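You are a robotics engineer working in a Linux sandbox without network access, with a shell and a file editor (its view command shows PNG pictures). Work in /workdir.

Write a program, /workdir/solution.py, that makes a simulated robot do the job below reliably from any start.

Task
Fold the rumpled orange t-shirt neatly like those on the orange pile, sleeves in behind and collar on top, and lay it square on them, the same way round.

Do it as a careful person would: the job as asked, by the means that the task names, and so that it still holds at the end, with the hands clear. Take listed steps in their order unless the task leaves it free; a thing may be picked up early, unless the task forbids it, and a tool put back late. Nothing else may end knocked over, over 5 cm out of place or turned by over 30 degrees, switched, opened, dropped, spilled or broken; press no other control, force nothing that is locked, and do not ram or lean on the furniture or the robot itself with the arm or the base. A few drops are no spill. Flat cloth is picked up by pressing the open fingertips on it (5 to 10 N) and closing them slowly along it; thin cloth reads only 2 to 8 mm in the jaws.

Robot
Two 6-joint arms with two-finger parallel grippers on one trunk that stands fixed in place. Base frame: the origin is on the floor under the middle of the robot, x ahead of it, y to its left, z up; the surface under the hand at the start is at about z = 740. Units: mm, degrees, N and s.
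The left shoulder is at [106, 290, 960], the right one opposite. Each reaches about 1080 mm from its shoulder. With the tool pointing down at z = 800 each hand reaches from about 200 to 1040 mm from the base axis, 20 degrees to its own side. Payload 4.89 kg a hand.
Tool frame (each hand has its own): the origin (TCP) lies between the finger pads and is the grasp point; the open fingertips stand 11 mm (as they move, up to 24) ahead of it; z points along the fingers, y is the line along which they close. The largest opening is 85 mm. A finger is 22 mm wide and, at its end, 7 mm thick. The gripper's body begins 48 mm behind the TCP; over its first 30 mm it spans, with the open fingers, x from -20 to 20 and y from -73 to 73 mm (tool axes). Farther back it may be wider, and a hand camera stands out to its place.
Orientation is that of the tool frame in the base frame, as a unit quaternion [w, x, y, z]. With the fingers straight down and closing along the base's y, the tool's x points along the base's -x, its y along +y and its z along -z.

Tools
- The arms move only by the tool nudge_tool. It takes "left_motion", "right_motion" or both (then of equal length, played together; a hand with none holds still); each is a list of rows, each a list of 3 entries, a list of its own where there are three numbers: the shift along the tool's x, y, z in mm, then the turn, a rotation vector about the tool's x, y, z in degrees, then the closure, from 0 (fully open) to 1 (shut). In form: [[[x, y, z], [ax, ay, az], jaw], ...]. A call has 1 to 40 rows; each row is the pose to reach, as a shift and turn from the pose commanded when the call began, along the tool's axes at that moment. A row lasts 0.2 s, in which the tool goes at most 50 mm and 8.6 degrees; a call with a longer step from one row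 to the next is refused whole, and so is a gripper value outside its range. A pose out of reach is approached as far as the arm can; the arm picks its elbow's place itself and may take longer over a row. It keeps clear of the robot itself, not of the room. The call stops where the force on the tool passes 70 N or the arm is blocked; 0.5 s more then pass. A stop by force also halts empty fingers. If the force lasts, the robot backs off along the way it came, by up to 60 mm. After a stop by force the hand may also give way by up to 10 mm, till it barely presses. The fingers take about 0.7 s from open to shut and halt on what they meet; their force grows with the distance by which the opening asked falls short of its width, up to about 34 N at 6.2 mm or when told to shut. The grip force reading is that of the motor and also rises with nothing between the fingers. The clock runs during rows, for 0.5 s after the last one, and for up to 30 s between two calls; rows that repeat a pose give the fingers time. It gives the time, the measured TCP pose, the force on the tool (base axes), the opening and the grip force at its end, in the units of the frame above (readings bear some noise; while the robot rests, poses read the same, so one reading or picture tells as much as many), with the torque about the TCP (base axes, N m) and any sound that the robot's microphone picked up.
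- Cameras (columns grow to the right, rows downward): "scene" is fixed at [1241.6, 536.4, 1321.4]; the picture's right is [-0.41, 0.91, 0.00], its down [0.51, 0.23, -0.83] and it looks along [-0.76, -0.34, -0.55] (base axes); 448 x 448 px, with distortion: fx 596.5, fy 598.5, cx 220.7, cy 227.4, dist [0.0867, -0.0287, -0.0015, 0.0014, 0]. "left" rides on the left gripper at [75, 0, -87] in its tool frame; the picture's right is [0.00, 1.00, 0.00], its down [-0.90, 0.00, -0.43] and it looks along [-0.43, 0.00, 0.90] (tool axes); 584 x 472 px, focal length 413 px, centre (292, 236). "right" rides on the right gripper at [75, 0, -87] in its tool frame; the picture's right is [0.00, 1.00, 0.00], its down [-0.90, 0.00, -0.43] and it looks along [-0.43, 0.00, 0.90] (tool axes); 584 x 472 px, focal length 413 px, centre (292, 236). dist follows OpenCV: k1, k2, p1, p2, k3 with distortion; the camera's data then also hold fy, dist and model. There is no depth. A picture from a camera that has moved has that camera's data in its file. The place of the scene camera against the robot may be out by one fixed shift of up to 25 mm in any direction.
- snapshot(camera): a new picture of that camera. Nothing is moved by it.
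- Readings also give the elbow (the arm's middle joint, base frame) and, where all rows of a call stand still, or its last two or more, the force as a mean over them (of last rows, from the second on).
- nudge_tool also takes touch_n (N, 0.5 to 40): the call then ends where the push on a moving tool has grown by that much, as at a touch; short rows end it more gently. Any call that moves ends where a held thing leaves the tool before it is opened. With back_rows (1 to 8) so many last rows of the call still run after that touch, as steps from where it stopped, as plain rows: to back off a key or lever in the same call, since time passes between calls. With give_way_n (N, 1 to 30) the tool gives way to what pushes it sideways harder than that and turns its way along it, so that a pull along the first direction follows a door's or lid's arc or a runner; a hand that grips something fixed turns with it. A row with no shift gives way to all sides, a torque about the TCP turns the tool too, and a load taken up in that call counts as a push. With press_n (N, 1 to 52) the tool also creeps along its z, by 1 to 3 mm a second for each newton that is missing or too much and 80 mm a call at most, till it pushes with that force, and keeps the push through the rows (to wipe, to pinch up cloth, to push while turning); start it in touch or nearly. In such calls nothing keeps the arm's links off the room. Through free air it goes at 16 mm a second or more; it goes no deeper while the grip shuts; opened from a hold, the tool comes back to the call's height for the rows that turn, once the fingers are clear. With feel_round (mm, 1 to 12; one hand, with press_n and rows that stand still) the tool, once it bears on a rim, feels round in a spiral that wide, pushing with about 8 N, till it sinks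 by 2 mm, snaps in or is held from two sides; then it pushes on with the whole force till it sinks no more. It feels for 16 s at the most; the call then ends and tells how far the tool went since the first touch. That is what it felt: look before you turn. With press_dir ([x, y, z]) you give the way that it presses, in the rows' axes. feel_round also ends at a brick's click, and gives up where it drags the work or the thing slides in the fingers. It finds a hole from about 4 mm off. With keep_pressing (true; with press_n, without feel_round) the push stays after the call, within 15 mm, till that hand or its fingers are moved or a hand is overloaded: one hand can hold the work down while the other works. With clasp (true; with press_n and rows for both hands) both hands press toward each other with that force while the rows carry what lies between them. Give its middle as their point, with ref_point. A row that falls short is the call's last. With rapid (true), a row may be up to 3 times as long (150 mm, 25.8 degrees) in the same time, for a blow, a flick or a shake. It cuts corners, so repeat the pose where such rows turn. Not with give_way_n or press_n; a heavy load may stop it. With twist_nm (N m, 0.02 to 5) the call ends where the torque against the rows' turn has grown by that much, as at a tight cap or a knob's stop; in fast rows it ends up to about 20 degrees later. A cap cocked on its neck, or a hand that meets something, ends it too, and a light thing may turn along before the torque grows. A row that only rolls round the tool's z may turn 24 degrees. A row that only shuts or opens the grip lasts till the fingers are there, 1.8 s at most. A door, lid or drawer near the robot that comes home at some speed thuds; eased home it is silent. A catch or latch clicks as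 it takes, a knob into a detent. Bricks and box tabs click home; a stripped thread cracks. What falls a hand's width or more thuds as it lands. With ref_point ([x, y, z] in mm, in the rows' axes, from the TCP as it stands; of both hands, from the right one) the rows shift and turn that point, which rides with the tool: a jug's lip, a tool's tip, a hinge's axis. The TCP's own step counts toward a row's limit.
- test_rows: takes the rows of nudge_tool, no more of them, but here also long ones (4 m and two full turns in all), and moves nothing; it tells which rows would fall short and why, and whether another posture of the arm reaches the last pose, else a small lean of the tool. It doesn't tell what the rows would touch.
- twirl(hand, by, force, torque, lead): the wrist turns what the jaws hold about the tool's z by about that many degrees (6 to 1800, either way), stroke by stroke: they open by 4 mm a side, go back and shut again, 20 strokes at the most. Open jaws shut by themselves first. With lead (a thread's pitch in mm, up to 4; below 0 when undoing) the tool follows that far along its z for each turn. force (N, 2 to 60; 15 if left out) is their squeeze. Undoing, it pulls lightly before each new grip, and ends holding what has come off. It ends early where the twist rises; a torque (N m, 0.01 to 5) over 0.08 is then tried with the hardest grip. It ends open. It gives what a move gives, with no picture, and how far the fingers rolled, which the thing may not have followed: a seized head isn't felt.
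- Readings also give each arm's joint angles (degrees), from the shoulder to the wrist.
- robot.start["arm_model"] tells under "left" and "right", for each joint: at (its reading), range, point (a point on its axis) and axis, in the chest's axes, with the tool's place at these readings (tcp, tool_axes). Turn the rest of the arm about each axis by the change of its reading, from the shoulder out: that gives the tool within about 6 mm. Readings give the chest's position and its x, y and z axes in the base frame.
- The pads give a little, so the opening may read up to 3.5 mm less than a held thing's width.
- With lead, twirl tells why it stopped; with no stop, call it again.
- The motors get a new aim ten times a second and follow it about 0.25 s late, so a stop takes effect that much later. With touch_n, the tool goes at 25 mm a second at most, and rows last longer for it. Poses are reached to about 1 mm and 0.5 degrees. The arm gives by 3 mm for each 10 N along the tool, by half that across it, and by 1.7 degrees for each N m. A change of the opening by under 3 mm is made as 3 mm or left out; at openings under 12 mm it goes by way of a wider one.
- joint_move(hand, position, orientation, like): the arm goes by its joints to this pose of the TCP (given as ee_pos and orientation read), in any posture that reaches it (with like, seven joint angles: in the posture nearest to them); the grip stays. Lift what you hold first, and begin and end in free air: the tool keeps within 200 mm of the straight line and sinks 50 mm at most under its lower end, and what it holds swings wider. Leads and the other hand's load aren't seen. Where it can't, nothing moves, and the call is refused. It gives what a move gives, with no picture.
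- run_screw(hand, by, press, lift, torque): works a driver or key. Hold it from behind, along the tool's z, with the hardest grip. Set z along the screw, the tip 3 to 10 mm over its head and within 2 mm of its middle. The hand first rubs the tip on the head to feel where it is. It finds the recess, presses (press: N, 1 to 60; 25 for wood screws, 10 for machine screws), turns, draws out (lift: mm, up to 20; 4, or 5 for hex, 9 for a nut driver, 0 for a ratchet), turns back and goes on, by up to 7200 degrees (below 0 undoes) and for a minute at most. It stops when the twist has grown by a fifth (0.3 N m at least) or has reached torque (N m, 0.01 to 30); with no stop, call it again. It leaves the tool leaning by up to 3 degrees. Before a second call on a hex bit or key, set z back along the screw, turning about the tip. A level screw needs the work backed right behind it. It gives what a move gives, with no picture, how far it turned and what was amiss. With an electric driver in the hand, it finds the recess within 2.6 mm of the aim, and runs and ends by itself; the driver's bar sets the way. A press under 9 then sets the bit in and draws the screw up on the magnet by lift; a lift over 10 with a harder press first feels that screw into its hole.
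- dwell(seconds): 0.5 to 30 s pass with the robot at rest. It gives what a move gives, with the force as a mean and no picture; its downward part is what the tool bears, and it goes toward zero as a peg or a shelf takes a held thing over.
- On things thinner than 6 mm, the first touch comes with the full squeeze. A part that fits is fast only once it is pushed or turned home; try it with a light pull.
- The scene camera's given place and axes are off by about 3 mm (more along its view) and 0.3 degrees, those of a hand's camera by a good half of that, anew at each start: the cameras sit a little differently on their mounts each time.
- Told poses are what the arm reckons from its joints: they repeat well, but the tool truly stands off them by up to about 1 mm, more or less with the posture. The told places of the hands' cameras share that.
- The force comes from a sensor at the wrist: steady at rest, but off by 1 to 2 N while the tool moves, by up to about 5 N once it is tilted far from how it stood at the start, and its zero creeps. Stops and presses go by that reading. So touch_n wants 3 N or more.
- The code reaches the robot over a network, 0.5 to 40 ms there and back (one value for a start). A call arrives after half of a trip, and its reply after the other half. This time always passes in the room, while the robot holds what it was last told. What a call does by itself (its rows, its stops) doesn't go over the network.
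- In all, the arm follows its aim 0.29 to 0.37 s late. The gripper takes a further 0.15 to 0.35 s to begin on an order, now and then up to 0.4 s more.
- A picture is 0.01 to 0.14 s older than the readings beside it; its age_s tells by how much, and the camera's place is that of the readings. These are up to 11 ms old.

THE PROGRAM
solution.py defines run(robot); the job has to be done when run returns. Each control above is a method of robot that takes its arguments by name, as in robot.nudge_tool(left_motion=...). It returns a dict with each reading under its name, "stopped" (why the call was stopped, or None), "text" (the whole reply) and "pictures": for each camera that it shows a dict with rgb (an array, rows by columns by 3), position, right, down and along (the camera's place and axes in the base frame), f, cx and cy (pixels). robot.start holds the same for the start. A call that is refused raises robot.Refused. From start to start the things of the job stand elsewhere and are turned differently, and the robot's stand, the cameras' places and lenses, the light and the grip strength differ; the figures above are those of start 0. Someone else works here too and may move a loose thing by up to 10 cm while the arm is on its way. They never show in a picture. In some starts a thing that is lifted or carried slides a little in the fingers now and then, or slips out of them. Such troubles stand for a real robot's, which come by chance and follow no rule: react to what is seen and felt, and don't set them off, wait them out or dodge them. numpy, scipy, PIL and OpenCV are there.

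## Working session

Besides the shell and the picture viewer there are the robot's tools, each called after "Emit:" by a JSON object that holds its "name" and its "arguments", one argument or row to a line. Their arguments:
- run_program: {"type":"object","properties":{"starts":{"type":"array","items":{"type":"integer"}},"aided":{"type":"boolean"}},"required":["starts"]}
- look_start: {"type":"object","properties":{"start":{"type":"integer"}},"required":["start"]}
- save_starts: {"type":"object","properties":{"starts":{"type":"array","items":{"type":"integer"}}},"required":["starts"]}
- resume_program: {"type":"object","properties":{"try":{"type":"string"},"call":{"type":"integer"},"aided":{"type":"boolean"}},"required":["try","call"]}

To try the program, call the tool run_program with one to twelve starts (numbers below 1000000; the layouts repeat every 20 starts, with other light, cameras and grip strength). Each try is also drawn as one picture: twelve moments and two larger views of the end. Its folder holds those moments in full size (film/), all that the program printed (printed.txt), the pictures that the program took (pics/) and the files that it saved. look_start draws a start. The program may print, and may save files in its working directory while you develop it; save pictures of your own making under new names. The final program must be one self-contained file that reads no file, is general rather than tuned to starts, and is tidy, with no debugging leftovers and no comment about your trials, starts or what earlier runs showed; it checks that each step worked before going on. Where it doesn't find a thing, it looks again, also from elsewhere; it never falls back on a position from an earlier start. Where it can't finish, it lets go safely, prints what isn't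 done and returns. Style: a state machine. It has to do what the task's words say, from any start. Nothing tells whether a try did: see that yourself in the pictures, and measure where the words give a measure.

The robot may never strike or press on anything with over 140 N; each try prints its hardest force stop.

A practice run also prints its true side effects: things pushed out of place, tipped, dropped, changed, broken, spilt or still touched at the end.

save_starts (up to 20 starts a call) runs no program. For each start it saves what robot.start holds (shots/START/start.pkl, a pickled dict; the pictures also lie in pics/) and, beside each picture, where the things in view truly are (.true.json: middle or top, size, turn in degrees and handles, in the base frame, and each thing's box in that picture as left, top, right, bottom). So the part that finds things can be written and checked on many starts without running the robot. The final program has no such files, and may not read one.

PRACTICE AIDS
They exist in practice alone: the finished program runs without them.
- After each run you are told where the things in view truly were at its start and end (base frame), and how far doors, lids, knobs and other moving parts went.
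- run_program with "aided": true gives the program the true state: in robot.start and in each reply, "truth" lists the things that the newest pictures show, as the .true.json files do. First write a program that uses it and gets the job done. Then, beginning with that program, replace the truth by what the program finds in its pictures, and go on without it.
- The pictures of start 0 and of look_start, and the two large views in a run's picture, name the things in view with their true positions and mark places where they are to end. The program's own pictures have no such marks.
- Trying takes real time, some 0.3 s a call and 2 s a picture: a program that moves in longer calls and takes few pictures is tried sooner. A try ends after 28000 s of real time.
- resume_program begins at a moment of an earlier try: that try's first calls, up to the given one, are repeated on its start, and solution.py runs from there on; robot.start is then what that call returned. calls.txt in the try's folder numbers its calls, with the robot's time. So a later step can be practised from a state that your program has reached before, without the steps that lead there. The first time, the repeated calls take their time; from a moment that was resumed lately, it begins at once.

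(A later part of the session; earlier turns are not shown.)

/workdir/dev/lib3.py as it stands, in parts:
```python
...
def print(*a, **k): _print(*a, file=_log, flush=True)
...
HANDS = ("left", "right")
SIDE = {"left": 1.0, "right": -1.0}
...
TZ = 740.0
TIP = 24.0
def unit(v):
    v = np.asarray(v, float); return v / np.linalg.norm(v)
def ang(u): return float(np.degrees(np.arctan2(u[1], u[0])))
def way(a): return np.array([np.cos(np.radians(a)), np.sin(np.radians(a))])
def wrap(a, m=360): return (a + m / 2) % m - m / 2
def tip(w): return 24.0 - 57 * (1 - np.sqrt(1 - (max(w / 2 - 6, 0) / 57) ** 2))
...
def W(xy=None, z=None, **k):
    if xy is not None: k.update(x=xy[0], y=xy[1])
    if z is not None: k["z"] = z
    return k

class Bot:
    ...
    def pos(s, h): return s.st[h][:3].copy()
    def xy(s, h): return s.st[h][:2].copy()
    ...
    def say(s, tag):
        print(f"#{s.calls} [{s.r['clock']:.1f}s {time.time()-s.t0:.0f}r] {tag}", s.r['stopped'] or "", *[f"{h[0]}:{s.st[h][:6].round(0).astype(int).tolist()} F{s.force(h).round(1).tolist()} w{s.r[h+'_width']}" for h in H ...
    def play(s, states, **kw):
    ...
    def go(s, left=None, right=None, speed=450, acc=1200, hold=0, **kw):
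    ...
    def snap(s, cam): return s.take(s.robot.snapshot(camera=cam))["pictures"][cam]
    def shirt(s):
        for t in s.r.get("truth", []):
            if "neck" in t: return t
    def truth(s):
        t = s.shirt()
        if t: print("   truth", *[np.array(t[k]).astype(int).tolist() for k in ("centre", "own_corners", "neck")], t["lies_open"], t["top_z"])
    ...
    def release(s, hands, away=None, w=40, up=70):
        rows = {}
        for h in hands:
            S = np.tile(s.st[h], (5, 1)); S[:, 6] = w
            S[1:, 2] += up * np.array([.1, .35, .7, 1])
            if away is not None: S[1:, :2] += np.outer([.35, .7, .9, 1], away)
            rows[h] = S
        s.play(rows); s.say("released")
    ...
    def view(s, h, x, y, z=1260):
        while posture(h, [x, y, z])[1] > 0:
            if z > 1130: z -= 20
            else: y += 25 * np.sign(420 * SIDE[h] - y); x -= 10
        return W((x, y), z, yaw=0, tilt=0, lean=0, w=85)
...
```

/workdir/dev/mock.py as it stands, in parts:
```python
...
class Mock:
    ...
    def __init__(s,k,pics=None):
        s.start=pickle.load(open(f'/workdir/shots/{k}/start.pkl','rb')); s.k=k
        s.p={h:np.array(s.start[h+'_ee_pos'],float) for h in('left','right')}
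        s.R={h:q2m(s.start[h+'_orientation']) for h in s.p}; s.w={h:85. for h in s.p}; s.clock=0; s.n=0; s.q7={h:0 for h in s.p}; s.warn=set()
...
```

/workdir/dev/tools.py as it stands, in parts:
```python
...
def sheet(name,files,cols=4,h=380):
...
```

```bash
cd /workdir; grep -n -A16 "def pinch" dev/lib1.py dev/lib2.py | cut -c1-220; for r in runs/007_* runs/011_* runs/012_* runs/015_*; do f=$r/log.txt; [ -f $f ] || f=$r/printed.txt; echo == $r; grep -h -E "pinch|down|touch" $f | sed -E 's/l:\[[^]]*\]//; s/r:\[[^]]*\]//' | cut -c1-110; done | head -170
```

```text
dev/lib1.py:124:    def pinch(s, spots, w=35, n=7, z=TZ + 5, over=90):
dev/lib1.py-125-        """spots: hand -> (xy, yaw)"""
dev/lib1.py-126-        j = 1 - w / 85
dev/lib1.py-127-        R = {h: reach(h, at(xy, z + 24), yaw) for h, (xy, yaw) in spots.items()}
dev/lib1.py-128-        P = {h: at(xy, z + 2) - R[h][:, 2] * tip(w) for h, (xy, yaw) in spots.items()}
dev/lib1.py-129-        s.go(**{h: (P[h] + over * UP, reach(h, P[h] + over * UP, spots[h][1]), j) for h in spots}, speed=600)
dev/lib1.py-130-        for h in spots: s.snap(h)
dev/lib1.py-131-        s.go(**{h: (P[h], R[h], j) for h in spots}, speed=200); s.say("down")
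dev/lib1.py-132-        s.shut(spots, n)
dev/lib1.py-133-    def shut(s, hands, n=7, rows=4):
dev/lib1.py-134-        L = {}
dev/lib1.py-135-        for h in hands:
dev/lib1.py-136-            j = s.jaw[h]; p, R = s.cmd[h]
dev/lib1.py-137-            js = [j] * 2 + [j + (1 - j) * (k + 1) / rows for k in range(rows)] + [1, 1]
dev/lib1.py-138-            L[h] = [(p + R[:, 0] * 0.3 * (k % 2), R, v) for k, v in enumerate(js)]
dev/lib1.py-139-        s.play(L, **({"press_n": n} if n else {})); s.say("pinch")
dev/lib1.py-140-    def release(s, hands, away=None, w=40, up=80):
--
dev/lib2.py:120:    def pinch(s, spots, w=35, n=7, z=TZ + 6, over=70, look=False):
dev/lib2.py-121-        """spots: hand -> (xy, yaw)"""
dev/lib2.py-122-        zt = lambda z: z - (TIP - tip(w))
dev/lib2.py-123-        s.go(**{h: W(xy, z + over, yaw=s.level_yaw(h, xy, yaw, w), pitch=0, roll=0, w=w) for h, (xy, yaw) in spots.items()}, speed=650, acc=1800)
dev/lib2.py-124-        if look:
dev/lib2.py-125-            for h in spots: s.snap(h)
dev/lib2.py-126-        f0 = {h: s.force(h)[2] for h in spots}
dev/lib2.py-127-        s.go(**{h: W(z=zt(z)) for h in spots}, speed=200)
dev/lib2.py-128-        for k in range(6):
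dev/lib2.py-129-            F = {h: s.force(h)[2] - f0[h] for h in spots}; s.say("down")
dev/lib2.py-130-            if min(F.values()) > 2: break
dev/lib2.py-131-            s.go(**{h: W(z=s.st[h][2] - (2.5 if F[h] <= 2 else 0)) for h in spots})
dev/lib2.py-132-        rows = {}
dev/lib2.py-133-        for h in spots:
dev/lib2.py-134-            S = np.tile(s.st[h], (8, 1)); S[:, 6] = np.array([1, .75, .5, .25, 0, 0, 0, 0]) * w
dev/lib2.py-135-            S[:, 2] += (F[h] - n) * 0.3 + (TIP - tip(w)) * np.array([0, 0, 0, .4, .8, 1, 1, 1])
dev/lib2.py-136-            S[:, :2] += way(S[0, 3]) * 0.3 * (np.arange(8) % 2)[:, None]
== runs/007_start10
#10 [9.4s 23r] down   F[0.4, 0.2, 0.9] w28.4  F[0.2, 0.3, 0.2] w85.2
#11 [12.7s 74r] pinch   F[-0.5, 0.4, 8.0] w2.4  F[0.7, -0.1, 0.2] w85.2
#18 [24.8s 276r] down   F[0.2, -0.3, -0.5] w2.4  F[-0.7, -0.3, 0.9] w40.0
#19 [33.0s 448r] pinch   F[0.3, -0.3, -0.1] w2.4  F[-0.1, 1.4, 7.3] w3.6
#40 [58.8s 710r] down   F[0.6, -0.3, 0.8] w39.6  F[0.4, 0.2, 0.6] w39.6
#41 [67.1s 885r] pinch   F[-1.0, 0.1, 6.6] w3.2  F[0.1, 0.9, 6.7] w3.6
#56 [87.5s 1167r] down   F[-0.1, -0.1, 0.8] w38.8  F[-0.3, 0.3, -0.6] w85.2
#57 [95.4s 1258r] pinch   F[-1.2, -0.6, 6.2] w4.4  F[-0.2, 0.3, -0.1] w85.2
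== runs/007_start13
#10 [9.1s 23r] down   F[0.0, 0.5, 0.5] w28.3  F[0.1, 0.1, 0.1] w85.2
#11 [13.5s 88r] pinch   F[-1.0, -1.0, 6.6] w2.4  F[0.2, 0.1, 0.1] w85.2
#18 [25.4s 285r] down   F[0.1, -0.6, -0.1] w2.4  F[0.1, -0.2, 1.1] w40.4
#19 [29.1s 353r] pinch   F[0.1, -0.7, -0.4] w2.4  F[1.1, 0.2, 7.6] w4.3
#37 [52.2s 597r] down   F[-0.1, -0.3, 0.0] w39.1  F[0.1, -0.3, 0.2] w38.9
#38 [55.8s 663r] pinch   F[0.5, 0.2, 7.0] w3.6  F[-1.3, 1.7, 7.2] w4.0
#52 [77.2s 915r] down   F[-1.1, 0.2, 3.0] w39.1  F[-0.1, -0.4, -0.2] w85.2
#53 [81.0s 990r] pinch   F[0.3, -0.3, 6.4] w3.1  F[-0.1, -0.4, -0.2] w85.2
== runs/007_start17
#10 [9.1s 23r] down   F[-0.7, 0.7, 1.0] w27.5  F[0.1, 0.4, 0.0] w85.3
#11 [17.1s 142r] pinch   F[-0.1, -0.3, 7.1] w2.7  F[0.1, 0.3, 0.1] w85.3
#18 [28.9s 352r] down   F[0.1, -0.2, -0.3] w2.4  F[0.4, 0.1, 1.0] w40.1
#19 [37.0s 512r] pinch   F[-0.1, -0.3, -0.2] w2.4  F[0.3, -0.5, 7.1] w2.7
#40 [61.8s 747r] down   F[-0.2, -0.4, 0.5] w39.1  F[-0.2, 0.0, 0.6] w39.1
#41 [69.9s 928r] pinch   F[-1.8, 0.1, 7.9] w4.1  F[-0.8, 0.8, 7.1] w4.8
#56 [91.1s 1271r] down   F[-0.6, 0.3, 0.3] w39.4  F[-1.2, 0.0, 0.6] w85.3
#57 [94.6s 1336r] pinch   F[0.9, -1.1, 6.0] w3.1  F[-1.3, 0.1, 0.5] w85.3
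== runs/007_start18
#10 [9.3s 23r] down   F[0.2, -1.3, 1.1] w27.9  F[1.1, 0.0, 1.0] w85.3
#11 [12.7s 74r] pinch   F[-1.2, 0.5, 8.0] w2.0  F[0.6, 0.3, 0.7] w85.3
#18 [25.3s 286r] down   F[0.1, -1.5, -0.4] w2.0  F[0.4, 0.3, 1.2] w40.1
#19 [29.3s 351r] pinch   F[-0.1, -1.3, -0.1] w2.0  F[-0.2, -1.7, 6.4] w3.1
#39 [54.9s 611r] down   F[0.6, -1.3, 0.8] w39.1  F[0.1, -0.3, 0.6] w39.1
#40 [62.7s 725r] pinch   F[-1.8, -0.5, 6.8] w2.7  F[0.3, 0.4, 7.5] w4.1
#55 [83.7s 966r] down   F[-0.9, -0.9, 5.8] w40.5  F[0.5, 0.6, 0.9] w84.7
#56 [88.2s 1062r] pinch   F[-0.7, -0.4, 7.0] w4.1  F[0.6, 0.6, 0.8] w84.7
== runs/007_start19
#10 [9.2s 23r] down   F[0.0, -0.1, 0.5] w28.3  F[-0.2, 0.5, -0.3] w85.2
#11 [12.4s 73r] pinch   F[1.4, -0.7, 6.2] w2.4  F[-0.1, 0.8, -0.4] w85.2
#18 [24.3s 275r] down   F[0.1, -1.3, -0.4] w2.4  F[0.3, 0.0, 1.0] w40.1
#19 [27.5s 346r] pinch   F[-0.1, -1.1, -0.3] w2.4  F[0.2, 0.3, 7.1] w4.8
#38 [51.1s 605r] down   F[0.6, -0.6, 1.2] w39.6  F[-0.5, 0.8, 0.1] w42.0
#39 [59.3s 739r] pinch   F[-1.3, 0.4, 7.8] w2.9  F[0.8, 0.3, 5.7] w4.3
#52 [75.6s 943r] down   F[0.1, 0.0, 10.5] w41.3  F[-0.5, 1.0, 0.8] w84.5
#53 [79.2s 1046r] pinch   F[1.3, 1.1, 7.1] w8.4  F[-0.4, 0.7, 0.7] w84.5
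== runs/007_start6
#10 [9.5s 23r] down   F[-0.8, 0.5, 0.1] w27.9  F[0.1, 0.0, 0.2] w85.3
#11 [12.7s 70r] pinch   F[-0.9, -1.0, 7.5] w2.3  F[0.3, 0.1, -0.1] w85.3
#18 [24.7s 267r] down   F[-0.5, -0.9, -0.3] w2.1  F[-0.2, -0.3, 5.6] w39.9
#19 [33.1s 435r] pinch   F[-0.4, -0.9, -0.5] w2.1  F[-0.2, 1.8, 7.1] w2.7
#37 [56.4s 666r] down   F[-0.3, -0.3, 0.2] w36.8  F[-0.5, 0.0, -0.2] w39.3
#38 [64.8s 876r] pinch   F[0.1, -0.1, 6.4] w2.3  F[0.3, -0.1, 6.9] w3.6
#52 [85.8s 1209r] down   F[-0.6, -0.6, 3.4] w39.3  F[-0.3, 0.0, -0.2] w85.3
#53 [98.3s 1374r] pinch   F[-1.9, -0.2, 7.0] w3.1  F[0.0, 0.1, -0.2] w85.3
== runs/011_start10
== runs/011_start13
== runs/011_start17
== runs/011_start18
== runs/011_start19
== runs/011_start6
== runs/012_start10
#3 [4.4s 9r] down   F[-0.1, 0.0, 0.8] w27.6  F[0.3, -0.4, -0.4] w85.2
#4 [5.3s 20r] down   F[0.2, 0.2, 3.1] w27.6  F[0.4, -0.6, -0.1] w85.2
#5 [8.5s 62r] pinch   F[-0.1, 0.8, 5.5] w2.4  F[0.3, -0.8, 0.0] w85.2
#11 [19.7s 199r] down   F[0.1, -0.4, 0.3] w2.4  F[-0.4, -1.3, 3.6] w40.8
#12 [27.9s 336r] pinch   F[0.4, -0.3, 0.1] w2.4  F[0.1, 1.0, 5.9] w2.8
#23 [44.8s 494r] down   F[0.3, -0.2, 0.2] w31.6  F[-0.6, -0.8, 0.9] w29.6
#24 [45.6s 502r] down   F[0.3, 0.2, 1.2] w31.6  F[-0.3, -0.4, 0.5] w29.6
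#25 [46.5s 512r] down   F[1.1, -0.2, 3.7] w31.6  F[-0.6, 0.2, 2.8] w29.6
#26 [50.7s 582r] pinch   F[-0.9, -1.3, 9.2] w3.6  F[0.3, -1.0, 3.9] w4.0
#35 [65.6s 803r] down   F[0.6, 0.2, 1.0] w30.4  F[-1.1, -0.4, -0.2] w4.0
#36 [66.5s 814r] down   F[0.6, 0.2, 1.2] w30.4  F[-0.8, -0.4, -0.3] w4.0
#37 [67.3s 825r] down   F[0.5, 0.7, 3.8] w30.4  F[-1.4, -0.4, -0.2] w4.0
#38 [71.1s 867r] pinch   F[0.0, -0.1, 6.9] w2.4  F[-1.1, -0.6, -0.4] w4.0
#51 [88.1s 1022r] down   F[0.0, -0.1, 0.8] w50.4  F[-0.5, -0.5, -0.1] w50.0
#52 [89.0s 1034r] down   F[0.5, 0.2, 0.7] w50.4  F[-0.6, -0.2, 0.7] w50.0
#53 [89.8s 1046r] down   F[0.2, 0.5, 0.6] w50.4  F[-0.1, -0.7, 0.7] w50.0
#54 [90.7s 1059r] down   F[0.1, 0.3, 1.1] w50.4  F[-0.2, -0.1, 1.0] w50.0
#55 [91.5s 1071r] down   F[0.2, 0.2, 3.3] w50.4  F[-0.1, -0.1, 2.1] w50.0
#56 [95.4s 1132r] pinch   F[-0.1, -0.3, 5.9] w4.0  F[-0.9, 0.0, 3.9] w4.0
== runs/012_start13
#3 [4.7s 12r] down   F[0.0, -0.1, 0.3] w28.1  F[0.1, 0.4, 0.1] w85.2
#4 [5.5s 22r] down   F[-0.2, 0.5, 2.4] w28.1  F[0.1, 0.4, -0.1] w85.2
#5 [13.5s 121r] pinch   F[-0.9, 0.3, 5.3] w5.2  F[0.1, 0.3, -0.1] w85.2
== runs/012_start17
#3 [4.7s 11r] down   F[0.3, 0.1, 1.1] w28.6  F[0.1, -0.1, 0.2] w85.3
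#4 [5.5s 23r] down   F[-0.6, 0.5, 3.7] w28.6  F[-0.1, -0.1, 0.1] w85.3
#5 [8.8s 68r] pinch   F[-1.2, 0.2, 4.9] w2.4  F[-0.1, -0.2, 0.3] w85.3
#11 [21.5s 227r] down   F[-0.4, -0.3, -0.6] w2.4  F[0.2, -0.2, 1.7] w40.1
#12 [22.4s 239r] down   F[-0.3, -0.2, -0.6] w2.4  F[0.0, -0.2, 5.4] w40.1
#13 [26.2s 300r] pinch   F[-0.1, -0.2, -0.6] w2.4  F[-0.3, 0.6, 5.7] w3.1
#26 [44.3s 479r] down   F[-0.4, -0.3, 0.1] w35.7  F[-0.1, 0.5, 0.2] w32.6
#27 [45.1s 488r] down   F[-0.1, 0.4, 0.2] w35.7  F[0.0, 0.3, 1.6] w33.3
#28 [46.0s 497r] down   F[-0.5, -0.2, 2.9] w35.7  F[-0.3, 0.1, 4.4] w33.3
#29 [50.5s 561r] pinch   F[-0.4, 1.0, 3.5] w4.1  F[-0.7, -0.3, 5.9] w2.7
#38 [65.1s 779r] down   F[-0.2, -0.1, 0.3] w36.0  F[-0.9, 0.3, 1.0] w2.7
#39 [66.0s 789r] down   F[-0.4, -0.2, 1.9] w36.0  F[-0.9, 0.5, 1.1] w2.7
#40 [66.8s 799r] down   F[-1.1, -0.3, 5.7] w36.4  F[-0.9, 0.6, 1.1] w2.7
#41 [70.4s 842r] pinch   F[0.8, 0.5, 6.2] w4.1  F[-0.9, 0.4, 1.2] w2.7
#54 [87.4s 1026r] down   F[-0.2, 0.2, 0.2] w34.7  F[-0.4, 0.0, 0.9] w35.4
#55 [88.2s 1039r] down   F[-0.3, -0.2, 0.9] w34.7  F[-0.4, 0.0, 0.9] w35.4
#56 [89.1s 1052r] down   F[-0.1, 0.0, 0.9] w35.4  F[-0.6, 0.0, 1.2] w35.4
#57 [89.9s 1066r] down   F[-0.4, -0.5, 2.2] w35.4  F[-0.3, 0.1, 2.7] w35.4
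#58 [98.0s 1202r] pinch   F[-0.6, 0.5, 3.4] w2.4  F[0.3, -0.5, 3.3] w2.0
== runs/012_start18
#3 [4.5s 13r] down   F[-0.3, -0.9, 1.7] w27.9  F[1.1, 1.0, 0.2] w85.3
#4 [5.4s 23r] down   F[-0.5, -1.3, 2.2] w27.9  F[0.8, 1.3, 0.4] w85.3
#5 [6.2s 35r] down   F[-0.9, -1.2, 5.8] w27.9  F[0.5, 1.2, 0.7] w85.3
#6 [9.5s 76r] pinch   F[-1.2, -0.7, 7.3] w2.0  F[1.1, 1.3, 0.7] w85.3
#12 [21.0s 216r] down   F[0.2, -1.7, -0.2] w2.0  F[0.4, 0.4, -0.2] w40.1
#13 [21.9s 225r] down   F[0.5, -2.0, -0.2] w2.0  F[0.3, 0.2, 0.2] w40.1
#14 [22.8s 235r] down   F[0.6, -1.8, -0.2] w2.0  F[0.4, 0.6, 3.1] w40.1
#15 [23.6s 247r] down   F[0.4, -1.7, -0.1] w2.0  F[-0.5, 0.2, 7.2] w40.1
#16 [31.7s 354r] pinch   F[0.5, -1.8, -0.2] w2.0  F[-0.5, -1.2, 9.4] w2.0
#33 [54.2s 556r] down   F[0.3, -0.8, 0.4] w34.7  F[0.0, 0.0, 0.5] w32.6
#34 [55.1s 566r] down   F[0.0, -1.3, 0.9] w34.7  F[0.5, 0.0, 1.6] w32.6
#35 [56.0s 578r] down   F[0.0, -1.5, 4.1] w34.7  F[0.5, 0.1, 4.3] w32.6
#36 [60.1s 644r] pinch   F[1.0, -0.4, 6.1] w3.7  F[-0.3, -0.2, 5.4] w3.1
#45 [74.8s 851r] down   F[0.0, -1.4, 0.2] w36.0  F[-0.4, 0.6, 0.7] w3.1
#46 [75.7s 860r] down   F[-0.1, -1.6, 0.5] w36.0  F[-0.1, 1.0, 0.6] w3.1
#47 [76.5s 869r] down   F[-0.9, -1.3, 5.5] w36.0  F[0.5, 0.8, 1.0] w3.1
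#48 [79.8s 908r] pinch   F[0.9, -0.8, 6.7] w2.7  F[-0.4, 0.7, 0.4] w3.1
#61 [96.8s 1082r] down   F[0.0, -0.5, 1.0] w49.6  F[-0.2, 0.7, 1.2] w49.6
#62 [97.7s 1095r] down   F[-0.7, -0.4, 1.7] w49.6  F[0.0, 0.7, 0.6] w49.6
#63 [98.6s 1109r] down   F[-1.2, -0.4, 1.7] w49.6  F[0.2, 0.0, 0.1] w49.6
#64 [99.5s 1121r] down   F[-1.6, 0.0, 4.0] w50.0  F[0.3, 0.3, 2.0] w49.6
#65 [100.3s 1134r] down   F[-1.1, 0.0, 4.0] w50.0  F[-0.5, -0.7, 5.4] w50.0
#66 [103.6s 1219r] pinch   F[0.2, 0.0, 3.8] w7.5  F[0.8, 0.6, 8.0] w7.1
== runs/012_start19
#3 [4.8s 12r] down   F[0.4, -0.5, 0.7] w27.6  F[0.2, 0.8, -0.9] w85.2
#4 [5.6s 22r] down   F[-0.1, -0.4, 2.8] w27.6  F[-0.1, 0.8, -1.0] w85.2
#5 [9.1s 62r] pinch   F[-0.3, -0.4, 2.3] w2.4  F[0.1, 0.8, -0.7] w85.2
#11 [21.9s 219r] down   F[0.3, -0.3, -0.1] w2.4  F[-0.3, 0.5, 1.0] w40.3
#12 [22.7s 228r] down   F[0.1, -0.6, -0.4] w2.4  F[-0.4, 1.2, 0.7] w40.3
#13 [23.6s 239r] down   F[0.1, -0.6, 0.1] w2.4  F[-0.5, 0.3, 4.2] w40.8
#14 [36.2s 417r] pinch   F[0.2, -0.7, -0.1] w2.4  F[0.0, 0.7, 3.2] w4.1
#32 [59.2s 624r] down   F[-0.2, -0.4, 0.0] w29.3  F[-0.1, 0.8, 0.1] w29.5
#33 [60.1s 634r] down   F[0.3, -0.7, -0.4] w29.3  F[-0.4, 0.2, 0.1] w29.5
#34 [60.9s 646r] down   F[0.4, -0.9, 2.5] w29.3  F[0.1, 0.1, 3.7] w29.5
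#35 [64.7s 703r] pinch   F[0.6, -0.2, 2.8] w4.8  F[-1.5, 0.2, 3.8] w3.1
#44 [79.2s 904r] down   F[-0.2, -0.8, 0.2] w30.5  F[0.2, 1.1, -0.4] w3.1
#45 [80.0s 914r] down   F[0.1, -0.7, 1.3] w30.5  F[0.3, 1.2, -0.5] w3.1
#46 [80.8s 924r] down   F[-0.6, -0.8, 4.3] w30.5  F[0.3, 1.1, -0.4] w3.1
#47 [84.2s 966r] pinch   F[0.9, 0.0, 5.7] w1.9  F[0.5, 1.3, -0.4] w3.1
#60 [101.2s 1139r] down   F[0.0, -0.6, 0.2] w34.8  F[-0.2, -0.2, 0.5] w34.8
#61 [102.0s 1141r] down   F[-0.4, -0.9, 0.0] w34.8  F[-0.5, -0.1, -0.2] w34.8
#62 [102.8s 1142r] down   F[-0.6, -0.6, -0.2] w34.8  F[0.0, 0.9, -0.3] w34.8
#63 [103.6s 1143r] down   F[0.1, -0.6, -0.3] w34.8  F[-0.3, 1.0, 0.3] w34.8
#64 [104.5s 1144r] down   F[0.0, -0.2, -0.3] w34.8  F[-1.2, 0.4, 0.1] w34.8
#65 [105.3s 1145r] down   F[0.1, -1.0, -0.1] w34.8  F[-0.1, 0.1, 0.5] w34.8
#67 [108.7s 1149r] pinch   F[-0.4, -0.8, -0.5] w0.0  F[-0.3, 0.2, -0.1] w0.0
== runs/012_start6
#3 [4.5s 9r] down   F[-0.3, 0.4, 0.9] w28.3  F[0.1, 0.4, -0.4] w85.3
#4 [5.4s 21r] down   F[-0.5, 0.6, 1.9] w28.3  F[0.3, 0.4, -0.5] w85.3
#5 [6.2s 34r] down   F[-1.0, 0.8, 6.4] w28.3  F[0.1, 0.4, -0.5] w85.3
#6 [9.9s 83r] pinch   F[-1.3, -1.0, 7.8] w2.1  F[0.1, 0.4, -0.2] w85.3
#12 [22.1s 231r] down   F[0.1, -0.9, -0.2] w2.3  F[-0.6, -0.1, 4.4] w39.7
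#13 [25.6s 293r] pinch   F[0.0, -0.8, 0.2] w2.3  F[0.6, 0.4, 3.7] w2.7
#26 [44.9s 476r] down   F[-0.5, -0.6, -0.1] w29.6  F[-0.3, 0.1, 0.4] w29.6
#27 [45.8s 486r] down   F[0.3, -0.8, 0.4] w29.6  F[-0.4, -0.4, 1.6] w29.6
#28 [46.6s 494r] down   F[-0.3, -0.4, 2.8] w29.6  F[-0.6, -0.7, 4.7] w29.6
#29 [47.5s 503r] down   F[-1.1, -0.8, 9.6] w30.0  F[-0.5, -0.4, 4.8] w29.6
#30 [51.8s 565r] pinch   F[-0.6, -2.9, 20.9] w3.6  F[0.4, 0.7, 3.2] w2.3
#39 [66.4s 781r] down   F[-0.3, -0.3, 0.5] w29.6  F[-0.5, 0.3, -0.3] w2.3
#40 [67.3s 790r] down   F[0.2, 0.0, 0.9] w29.6  F[-0.5, 0.3, 0.1] w2.3
#41 [68.1s 798r] down   F[-0.1, -0.5, 3.8] w30.0  F[-0.5, 0.2, 0.0] w2.3
#42 [71.8s 837r] pinch   F[-1.0, -0.4, 4.9] w2.1  F[-0.5, 0.2, -0.1] w2.3
#55 [88.6s 993r] down   F[-0.4, -0.9, 0.1] w35.3  F[-0.4, 0.0, 0.2] w35.3
#56 [89.4s 1006r] down   F[-0.3, -1.1, 0.3] w35.3  F[0.1, 0.3, 0.3] w35.3
#57 [90.3s 1016r] down   F[-0.4, -0.6, 0.1] w35.3  F[-0.3, 0.4, 0.6] w35.3
```

```bash
cd /workdir/dev; cat > e8.py <<'EOF'
def wpinch(b, h, xy, yaw, w, n, wig, rows=8):
    b.go(**{h: W(xy, TZ + 50, yaw=yaw, tilt=0, lean=0, w=w)}, speed=650, acc=1800)
    b.go(**{h: W(z=TZ + 3 - (TIP - tip(w)))}, speed=200)
    f = np.r_[1, 1, np.linspace(1, 0, rows + 1)[1:], 0, 0, 0]
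    S = np.tile(b.st[h], (len(f), 1)); S[:, 6] = f * w
    S[:, :2] += way(S[0, 3]) * wig * (np.arange(len(f)) % 2)[:, None]
    t = b.r["clock"]; b.play({h: S}, press_n=n); b.say(f"pinch {b.r['clock'] - t:.1f}s wig {wig} n {n}")
def job(b):
    y = b.shirt()["centre"][1]
    P = lambda: [(t["centre"], t["yaw"], t["tilt"]) for t in b.r["truth"] if "yaw" in t]
    if y > 100 or abs(y + 11) < 2:
        print(P()); (cx, cy, _), yaw, _ = P()[0]
        A, B = way(yaw + 90), way(yaw + 180); c = np.array([cx + 8, cy])
        def look():
            b.go(right=[W(z=900, lean=0), b.view("right", c[0] - 170, c[1])], hold=1); b.snap("right"); print(P())
        if y < 0:
            b.go(right=[W(c, 860, yaw=0, w=85), W(z=782 - 13)], speed=300); b.say("top")
            S = np.tile(b.st["right"], (15, 1)); S[:, 1] -= np.r_[0, 0, 0, np.arange(1, 13) * 10]
            b.play({"right": S}, press_n=10); b.say("dragged"); look()
            return
        for sgn in (-1, 1):
            (cx, cy, _), yaw, _ = P()[0]; B = way(yaw + 180); c = np.array([cx + 8, cy])
            lean = 0 if y > 135 else 20 * sgn
            b.go(right=[W(c - sgn * 185 * B, 900, yaw=yaw + 180, w=85, lean=lean), W(z=TZ + 8 - 13)]); b.say("beside")
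            for t in (-160, -140, -100, 100):
                b.go(right=W(c + sgn * t * B), speed=80, **({"touch_n": 25} if t == -140 else {})); b.say("push")
                if b.r["stopped"]: break
            b.go(right=W(b.xy("right") - sgn * 20 * B)); c = c + sgn * 250 * B; look()
        return
    c = np.array(b.shirt()["centre"]); OC = lambda: np.array(b.shirt()["own_corners"])[0, :2]
    u = unit(c[:2] - OC()); yl = wrap(ang(u), 180)
    for wig, n in ((1.5, 7), (3, 7), (1.5, 5), (0.7, 7)):
        wpinch(b, "left", OC() + 15 * u, yl, 30, n, wig)
        b.go(left=W(z=TZ + 30), hold=2); b.say("lifted"); b.truth()
        b.go(left=W(b.xy("left") - 4 * u, TZ + 8)); b.release(["left"], away=-10 * u); b.snap("left")
EOF
cat lib3.py e8.py > ../solution.py; python3 mock.py 5 12 8 13 | grep -v LOW
```

```text
Traceback (most recent call last):
  File "/workdir/dev/mock.py", line 53, in <module>
    if __name__=='__main__': go('/workdir/solution.py',[int(a) for a in sys.argv[1:]])
                             ~~^^^^^^^^^^^^^^^^^^^^^^^^^^^^^^^^^^^^^^^^^^^^^^^^^^^^^^^
  File "/workdir/dev/mock.py", line 52, in go
    sp=importlib.util.spec_from_file_location('sol',path); m=importlib.util.module_from_spec(sp); sp.loader.exec_module(m); m.run(Mock(k))
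                                                                                                                            ~~~~~^^^^^^^^^
  File "/workdir/solution.py", line 223, in run
    try: job(b)
         ~~~^^^
  File "/workdir/solution.py", line 240, in job
    y = b.shirt()["centre"][1]
        ~~~~~~~~~^^^^^^^^^^
TypeError: 'NoneType' object is not subscriptable
```

```bash
cd /workdir/dev; sed -i 's/W(z=TZ + 8 - 13)/W(z=TZ + (8 if lean == 0 else 13) - 13)/' e8.py; cat lib3.py e8.py > ../solution.py
```

```text
(no output)
```

Emit:
{"name": "run_program", "arguments": {
  "starts": [5,12,8,13,17,19],
  "aided": true
}}

```text
start 5: the program crashed; ended at 14 s after 8 calls; force stops 0; side effects: crew pile was pushed out of place; picture: runs/016_start5/film.png
truly, at the start (base frame, mm): orange t-shirt middle [705.0, 142.0, 781.0], its own corners (two of the hem, then the upper outer ends) [[585.0, 221.0, 742.0], [710.0, 160.0, 741.0], [601.0, 91.0, 743.0], [659.0, 237.0, 741.0]], the middle of its top edge [837.0, 96.0, 749.0], 13% lying open; folded orange t-shirt middle [763.0, -268.0, 769.0], turned -81.0 degrees; folded orange t-shirt middle [779.0, -264.0, 749.0], turned -84.0 degrees
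truly, at the end (base frame, mm): orange t-shirt middle [705.0, 142.0, 781.0], its own corners (two of the hem, then the upper outer ends) [[585.0, 221.0, 742.0], [710.0, 160.0, 741.0], [601.0, 91.0, 743.0], [659.0, 237.0, 741.0]], the middle of its top edge [837.0, 96.0, 749.0], 13% lying open
Traceback (most recent call last):
  File "solution.py", line 223, in run
    try: job(b)
         ~~~^^^
  File "solution.py", line 253, in job
    (cx, cy, _), yaw, _ = P()[0]; B = way(yaw + 180); c = np.array([cx + 8, cy])
                          ~~~^^^
IndexError: list index out of range

start 12: the program crashed; ended at 14 s after 8 calls; force stops 0; side effects: crew pile was pushed out of place; picture: runs/016_start12/film.png
truly, at the start (base frame, mm): orange t-shirt middle [715.0, 129.0, 781.0], its own corners (two of the hem, then the upper outer ends) [[581.0, 177.0, 742.0], [716.0, 148.0, 741.0], [627.0, 55.0, 743.0], [649.0, 210.0, 741.0]], the middle of its top edge [855.0, 116.0, 749.0], 13% lying open; folded orange t-shirt middle [667.0, -287.0, 769.0], turned -71.0 degrees; folded orange t-shirt middle [682.0, -292.0, 749.0], turned -74.0 degrees
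truly, at the end (base frame, mm): orange t-shirt middle [715.0, 129.0, 781.0], its own corners (two of the hem, then the upper outer ends) [[581.0, 177.0, 742.0], [716.0, 148.0, 741.0], [627.0, 55.0, 743.0], [649.0, 210.0, 741.0]], the middle of its top edge [855.0, 116.0, 749.0], 13% lying open
Traceback (most recent call last):
  File "solution.py", line 223, in run
    try: job(b)
         ~~~^^^
  File "solution.py", line 253, in job
    (cx, cy, _), yaw, _ = P()[0]; B = way(yaw + 180); c = np.array([cx + 8, cy])
                          ~~~^^^
IndexError: list index out of range

start 8: the program ran to its end; ended at 9 s after 4 calls; force stops 0; side effects: crew pile was pushed out of place; picture: runs/016_start8/film.png
truly, at the start (base frame, mm): orange t-shirt middle [683.0, -11.0, 781.0], its own corners (two of the hem, then the upper outer ends) [[545.0, 26.0, 742.0], [682.0, 8.0, 741.0], [600.0, -92.0, 743.0], [610.0, 65.0, 741.0]], the middle of its top edge [823.0, -13.0, 749.0], 13% lying open; folded orange t-shirt middle [640.0, -387.0, 769.0], turned -68.0 degrees; folded orange t-shirt middle [655.0, -394.0, 749.0], turned -71.0 degrees
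truly, at the end (base frame, mm): orange t-shirt middle [683.0, -11.0, 781.0], its own corners (two of the hem, then the upper outer ends) [[545.0, 26.0, 742.0], [682.0, 8.0, 741.0], [600.0, -92.0, 743.0], [610.0, 65.0, 741.0]], the middle of its top edge [823.0, -13.0, 749.0], 13% lying open
sim 8.6 real 20

start 13: the program ran to its end; ended at 43 s after 28 calls; force stops 0; side effects: none; picture: runs/016_start13/film.png
truly, at the start (base frame, mm): orange t-shirt middle [614.0, -75.0, 781.0], its own corners (two of the hem, then the upper outer ends) [[501.0, 12.0, 742.0], [621.0, -58.0, 741.0], [507.0, -119.0, 743.0], [576.0, 22.0, 741.0]], the middle of its top edge [743.0, -132.0, 749.0], 13% lying open; folded orange t-shirt middle [592.0, -372.0, 769.0], turned -95.0 degrees; folded orange t-shirt middle [608.0, -386.0, 749.0], turned -97.0 degrees
truly, at the end (base frame, mm): orange t-shirt middle [611.0, -74.0, 780.0], its own corners (two of the hem, then the upper outer ends) [[479.0, 24.0, 746.0], [620.0, -58.0, 741.0], [507.0, -119.0, 742.0], [576.0, 26.0, 741.0]], the middle of its top edge [743.0, -131.0, 749.0], 14% lying open; folded orange t-shirt middle [592.0, -372.0, 769.0], turned -95.0 degrees; folded orange t-shirt middle [608.0, -386.0, 749.0], turned -97.0 degrees
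sim 42.6 real 424

start 17: the program ran to its end; ended at 43 s after 28 calls; force stops 0; side effects: none; picture: runs/016_start17/film.png
truly, at the start (base frame, mm): orange t-shirt middle [628.0, -61.0, 781.0], its own corners (two of the hem, then the upper outer ends) [[521.0, 33.0, 742.0], [636.0, -45.0, 741.0], [519.0, -98.0, 743.0], [596.0, 39.0, 741.0]], the middle of its top edge [753.0, -125.0, 749.0], 13% lying open; folded orange t-shirt middle [545.0, -388.0, 769.0], turned -93.0 degrees; folded orange t-shirt middle [562.0, -400.0, 749.0], turned -96.0 degrees
truly, at the end (base frame, mm): orange t-shirt middle [625.0, -60.0, 780.0], its own corners (two of the hem, then the upper outer ends) [[491.0, 41.0, 749.0], [635.0, -44.0, 741.0], [518.0, -98.0, 742.0], [596.0, 42.0, 741.0]], the middle of its top edge [753.0, -125.0, 749.0], 13% lying open; folded orange t-shirt middle [545.0, -388.0, 769.0], turned -93.0 degrees; folded orange t-shirt middle [562.0, -400.0, 749.0], turned -96.0 degrees
sim 43.0 real 420

start 19: the program ran to its end; ended at 45 s after 28 calls; force stops 0; side effects: none; picture: runs/016_start19/film.png
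truly, at the start (base frame, mm): orange t-shirt middle [719.0, -8.0, 781.0], its own corners (two of the hem, then the upper outer ends) [[600.0, 72.0, 742.0], [724.0, 10.0, 741.0], [615.0, -58.0, 743.0], [674.0, 87.0, 741.0]], the middle of its top edge [851.0, -55.0, 749.0], 13% lying open; folded orange t-shirt middle [711.0, -283.0, 769.0], turned -72.0 degrees; folded orange t-shirt middle [726.0, -286.0, 749.0], turned -75.0 degrees
truly, at the end (base frame, mm): orange t-shirt middle [715.0, -7.0, 780.0], its own corners (two of the hem, then the upper outer ends) [[573.0, 75.0, 742.0], [723.0, 10.0, 741.0], [614.0, -58.0, 742.0], [672.0, 91.0, 741.0]], the middle of its top edge [851.0, -55.0, 749.0], 14% lying open; folded orange t-shirt middle [711.0, -283.0, 769.0], turned -72.0 degrees; folded orange t-shirt middle [726.0, -286.0, 749.0], turned -75.0 degrees
sim 45.0 real 456
```

```bash
cd /workdir; for k in 5 12 8; do cut -c1-400 runs/016_start$k/log.txt | sed -E 's/l:\[[^]]*\] F\[[^]]*\] w[0-9.]*//'; done; for k in 13 17 19; do grep -E "pinch|lifted" runs/016_start$k/log.txt | cut -c1-110; done; cd dev; python3 -c "
from tools import *
import glob
sheet('s16',[sorted(glob.glob(f'../runs/016_start{k}/pics/*right.png'))[-1] for k in (5,12,8)],cols=3,h=472)
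"
```

```text
[([763.0, -268.0, 769.0], -81.0, 0), ([779.0, -264.0, 749.0], -84.0, 0)]
#1 [2.9s 3r] beside   r:[742, -85, 735, 99, 0, 0] F[0.2, -0.1, 0.0] w85.0
#2 [3.9s 4r] push   r:[746, -110, 735, 99, 0, 0] F[-0.4, -0.3, -1.0] w85.0
#3 [5.4s 7r] push   r:[749, -130, 735, 99, 0, 0] F[0.0, 2.4, 0.1] w85.0
#4 [6.6s 11r] push   r:[755, -169, 735, 99, 0, 0] F[0.2, 1.9, -0.1] w85.0
#5 [9.9s 19r] push   r:[787, -367, 735, 99, 0, 0] F[-0.1, 2.3, 0.8] w85.0
[]
[([667.0, -287.0, 769.0], -71.0, 0), ([682.0, -292.0, 749.0], -74.0, 0)]
#1 [2.9s 3r] beside   r:[615, -112, 740, 109, 0, -20] F[1.2, -0.4, -0.5] w85.2
#2 [3.9s 5r] push   r:[623, -136, 740, 109, 0, -20] F[1.0, 0.0, -0.4] w85.2
#3 [5.3s 7r] push   r:[629, -155, 740, 109, 0, -20] F[0.9, 0.4, -1.0] w85.2
#4 [6.5s 10r] push   r:[642, -192, 740, 109, 0, -20] F[1.2, 3.5, 3.6] w86.4
#5 [9.7s 18r] push   r:[708, -382, 740, 109, 0, -20] F[-1.8, 8.8, 14.7] w83.6
[]
[([640.0, -387.0, 769.0], -68.0, 0), ([655.0, -394.0, 749.0], -71.0, 0)]
#1 [2.3s 3r] top   r:[648, -387, 769, 0, 0, 0] F[-0.2, 0.1, 0.8] w85.2
#2 [5.9s 12r] dragged   r:[648, -504, 762, 0, 0, 0] F[1.6, 6.7, 9.7] w86.0
[]
#3 [6.2s 66r] pinch 3.3s wig 1.5 n 7  l:[514, 2, 743, -38, 0, 0] F[0.9, -0.9, 5.9] w4.0 r:[529, -185, 1092, 0,
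#4 [7.6s 84r] lifted  l:[514, 2, 770, -38, 0, 0] F[0.4, -0.2, -0.8] w3.1 r:[529, -185, 1092, 0, 0, 0] F[0.0, 0
#10 [16.4s 174r] pinch 3.2s wig 3 n 7  l:[497, -8, 743, -38, 0, 0] F[0.2, -1.5, 6.1] w3.1 r:[529, -185, 1092, 
#11 [17.8s 193r] lifted  l:[497, -8, 770, -38, 0, 0] F[0.2, -0.2, -0.4] w2.9 r:[529, -185, 1092, 0, 0, 0] F[0.
#17 [27.3s 280r] pinch 3.3s wig 1.5 n 5  l:[495, 5, 742, -38, 0, 0] F[0.5, -0.9, 4.6] w4.0 r:[529, -185, 1092,
#18 [28.7s 296r] lifted  l:[495, 5, 770, -38, 0, 0] F[0.2, 0.2, -0.2] w3.6 r:[529, -185, 1092, 0, 0, 0] F[-0.1
#24 [37.9s 379r] pinch 3.6s wig 0.7 n 7  l:[491, 10, 742, -38, 0, 0] F[-1.0, -1.3, 6.8] w4.3 r:[529, -185, 109
#25 [39.4s 397r] lifted  l:[491, 10, 770, -38, 0, 0] F[0.1, 0.0, -1.2] w4.0 r:[529, -185, 1092, 0, 0, 0] F[-0.
#3 [6.4s 63r] pinch 3.3s wig 1.5 n 7  l:[534, 22, 744, -41, 0, 0] F[-0.2, 0.3, 6.6] w2.4 r:[532, -177, 1043, 0
#4 [7.8s 81r] lifted  l:[534, 22, 770, -41, 0, 0] F[-0.4, 0.0, -0.5] w2.4 r:[532, -177, 1043, 0, 0, 0] F[-0.5,
#10 [16.5s 176r] pinch 3.3s wig 3 n 7  l:[515, 16, 743, -41, 0, 0] F[1.0, -1.8, 6.9] w3.7 r:[532, -177, 1043, 
#11 [17.9s 199r] lifted  l:[515, 16, 770, -41, 0, 0] F[-0.5, -0.6, -0.9] w3.7 r:[532, -177, 1043, 0, 0, 0] F[-
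#17 [26.8s 279r] pinch 3.3s wig 1.5 n 5  l:[510, 23, 742, -41, 0, 0] F[-0.3, -0.7, 3.5] w4.4 r:[532, -177, 104
#18 [28.2s 294r] lifted  l:[510, 23, 770, -41, 0, 0] F[-0.3, 0.0, -0.7] w4.4 r:[532, -177, 1043, 0, 0, 0] F[-0
#24 [38.5s 376r] pinch 4.1s wig 0.7 n 7  l:[506, 28, 741, -41, 0, 0] F[1.3, -0.3, 4.8] w4.1 r:[532, -177, 1043
#25 [39.9s 393r] lifted  l:[506, 28, 770, -41, 0, 0] F[0.2, -0.1, -1.1] w4.1 r:[532, -177, 1043, 0, 0, 0] F[0.
#3 [6.1s 63r] pinch 3.2s wig 1.5 n 7  l:[613, 63, 744, -34, 0, 0] F[0.6, -1.0, 6.4] w2.9 r:[652, -276, 1061, 0
#4 [7.5s 81r] lifted  l:[613, 63, 770, -34, 0, 0] F[0.2, -0.4, -0.5] w2.9 r:[652, -276, 1061, 0, 0, 0] F[-0.9,
#10 [16.9s 177r] pinch 3.2s wig 3 n 7  l:[596, 52, 742, -34, 0, 0] F[0.9, -2.0, 5.5] w3.6 r:[652, -276, 1061, 
#11 [18.3s 197r] lifted  l:[596, 52, 770, -34, 0, 0] F[0.2, -0.1, -0.9] w3.1 r:[652, -276, 1061, 0, 0, 0] F[-0
#17 [27.6s 286r] pinch 3.2s wig 1.5 n 5  l:[596, 67, 742, -34, 0, 0] F[0.8, -1.0, 3.3] w4.1 r:[652, -276, 1061
#18 [29.0s 303r] lifted  l:[596, 67, 770, -34, 0, 0] F[0.1, -0.7, -1.0] w4.1 r:[652, -276, 1061, 0, 0, 0] F[-0
#24 [40.3s 412r] pinch 5.0s wig 0.7 n 7  l:[588, 65, 742, -34, 0, 0] F[-0.5, -1.2, 7.4] w4.1 r:[652, -276, 106
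#25 [41.8s 430r] lifted  l:[588, 65, 770, -34, 0, 0] F[-0.2, -0.1, -0.9] w4.1 r:[652, -276, 1061, 0, 0, 0] F[-
```

View /workdir/pics/s16.png

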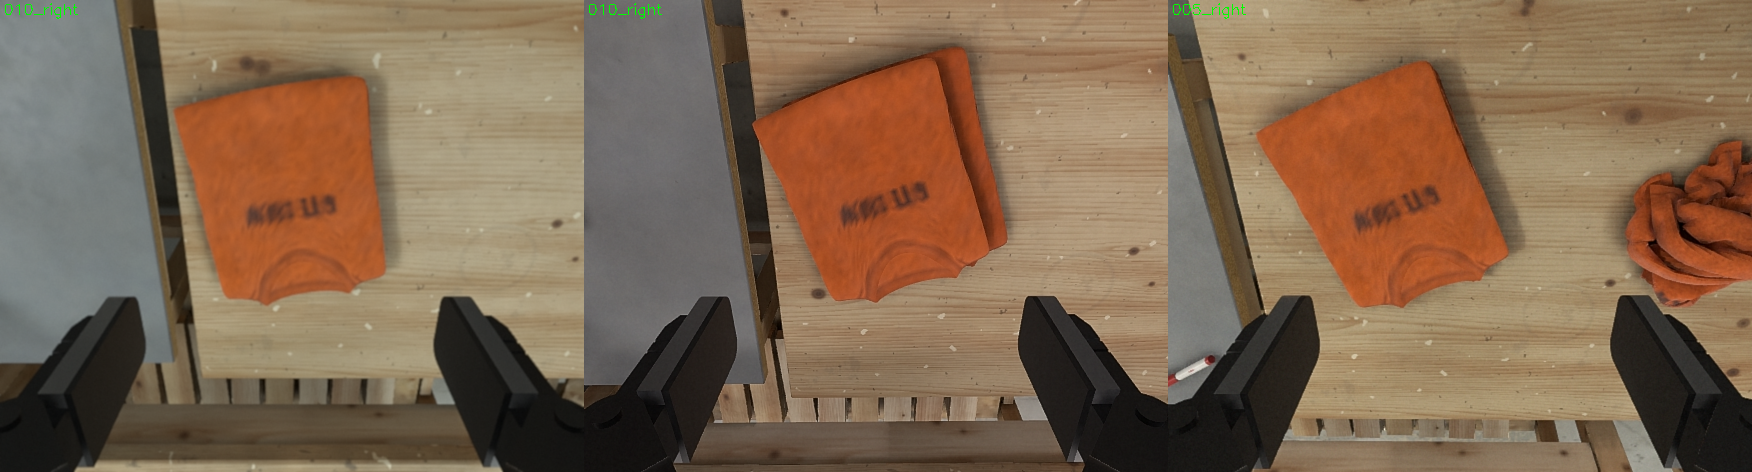

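```bash
cd /workdir/dev; cat > e9.py <<'EOF'
def job(b):
    yc = (b.pos("left")[1] + b.pos("right")[1]) / 2; pics = []; T = b.r["truth"]
    for x, dy in ((400, 200), (660, 200), (660, 580), (400, 580)):
        b.go(**{h: b.view(h, x, yc + SIDE[h] * dy) for h in HANDS}, speed=700, acc=2000, hold=1); b.say("view")
        pics += [b.snap(h) for h in HANDS]
    pickle.dump((pics, T), open("survey_all.pkl", "wb"))
EOF
cat lib3.py e9.py > ../solution.py; sed -i 's/        s.p={h:np.array(s.start/        s.start.setdefault("truth",[])\n        s.p={h:np.array(s.start/' mock.py; python3 mock.py 0 2 14 15 18 | grep -v LOW
```

```text
sim 6.6 real 0
sim 6.4 real 0
sim 6.4 real 0
sim 6.6 real 0
sim 6.6 real 0
```

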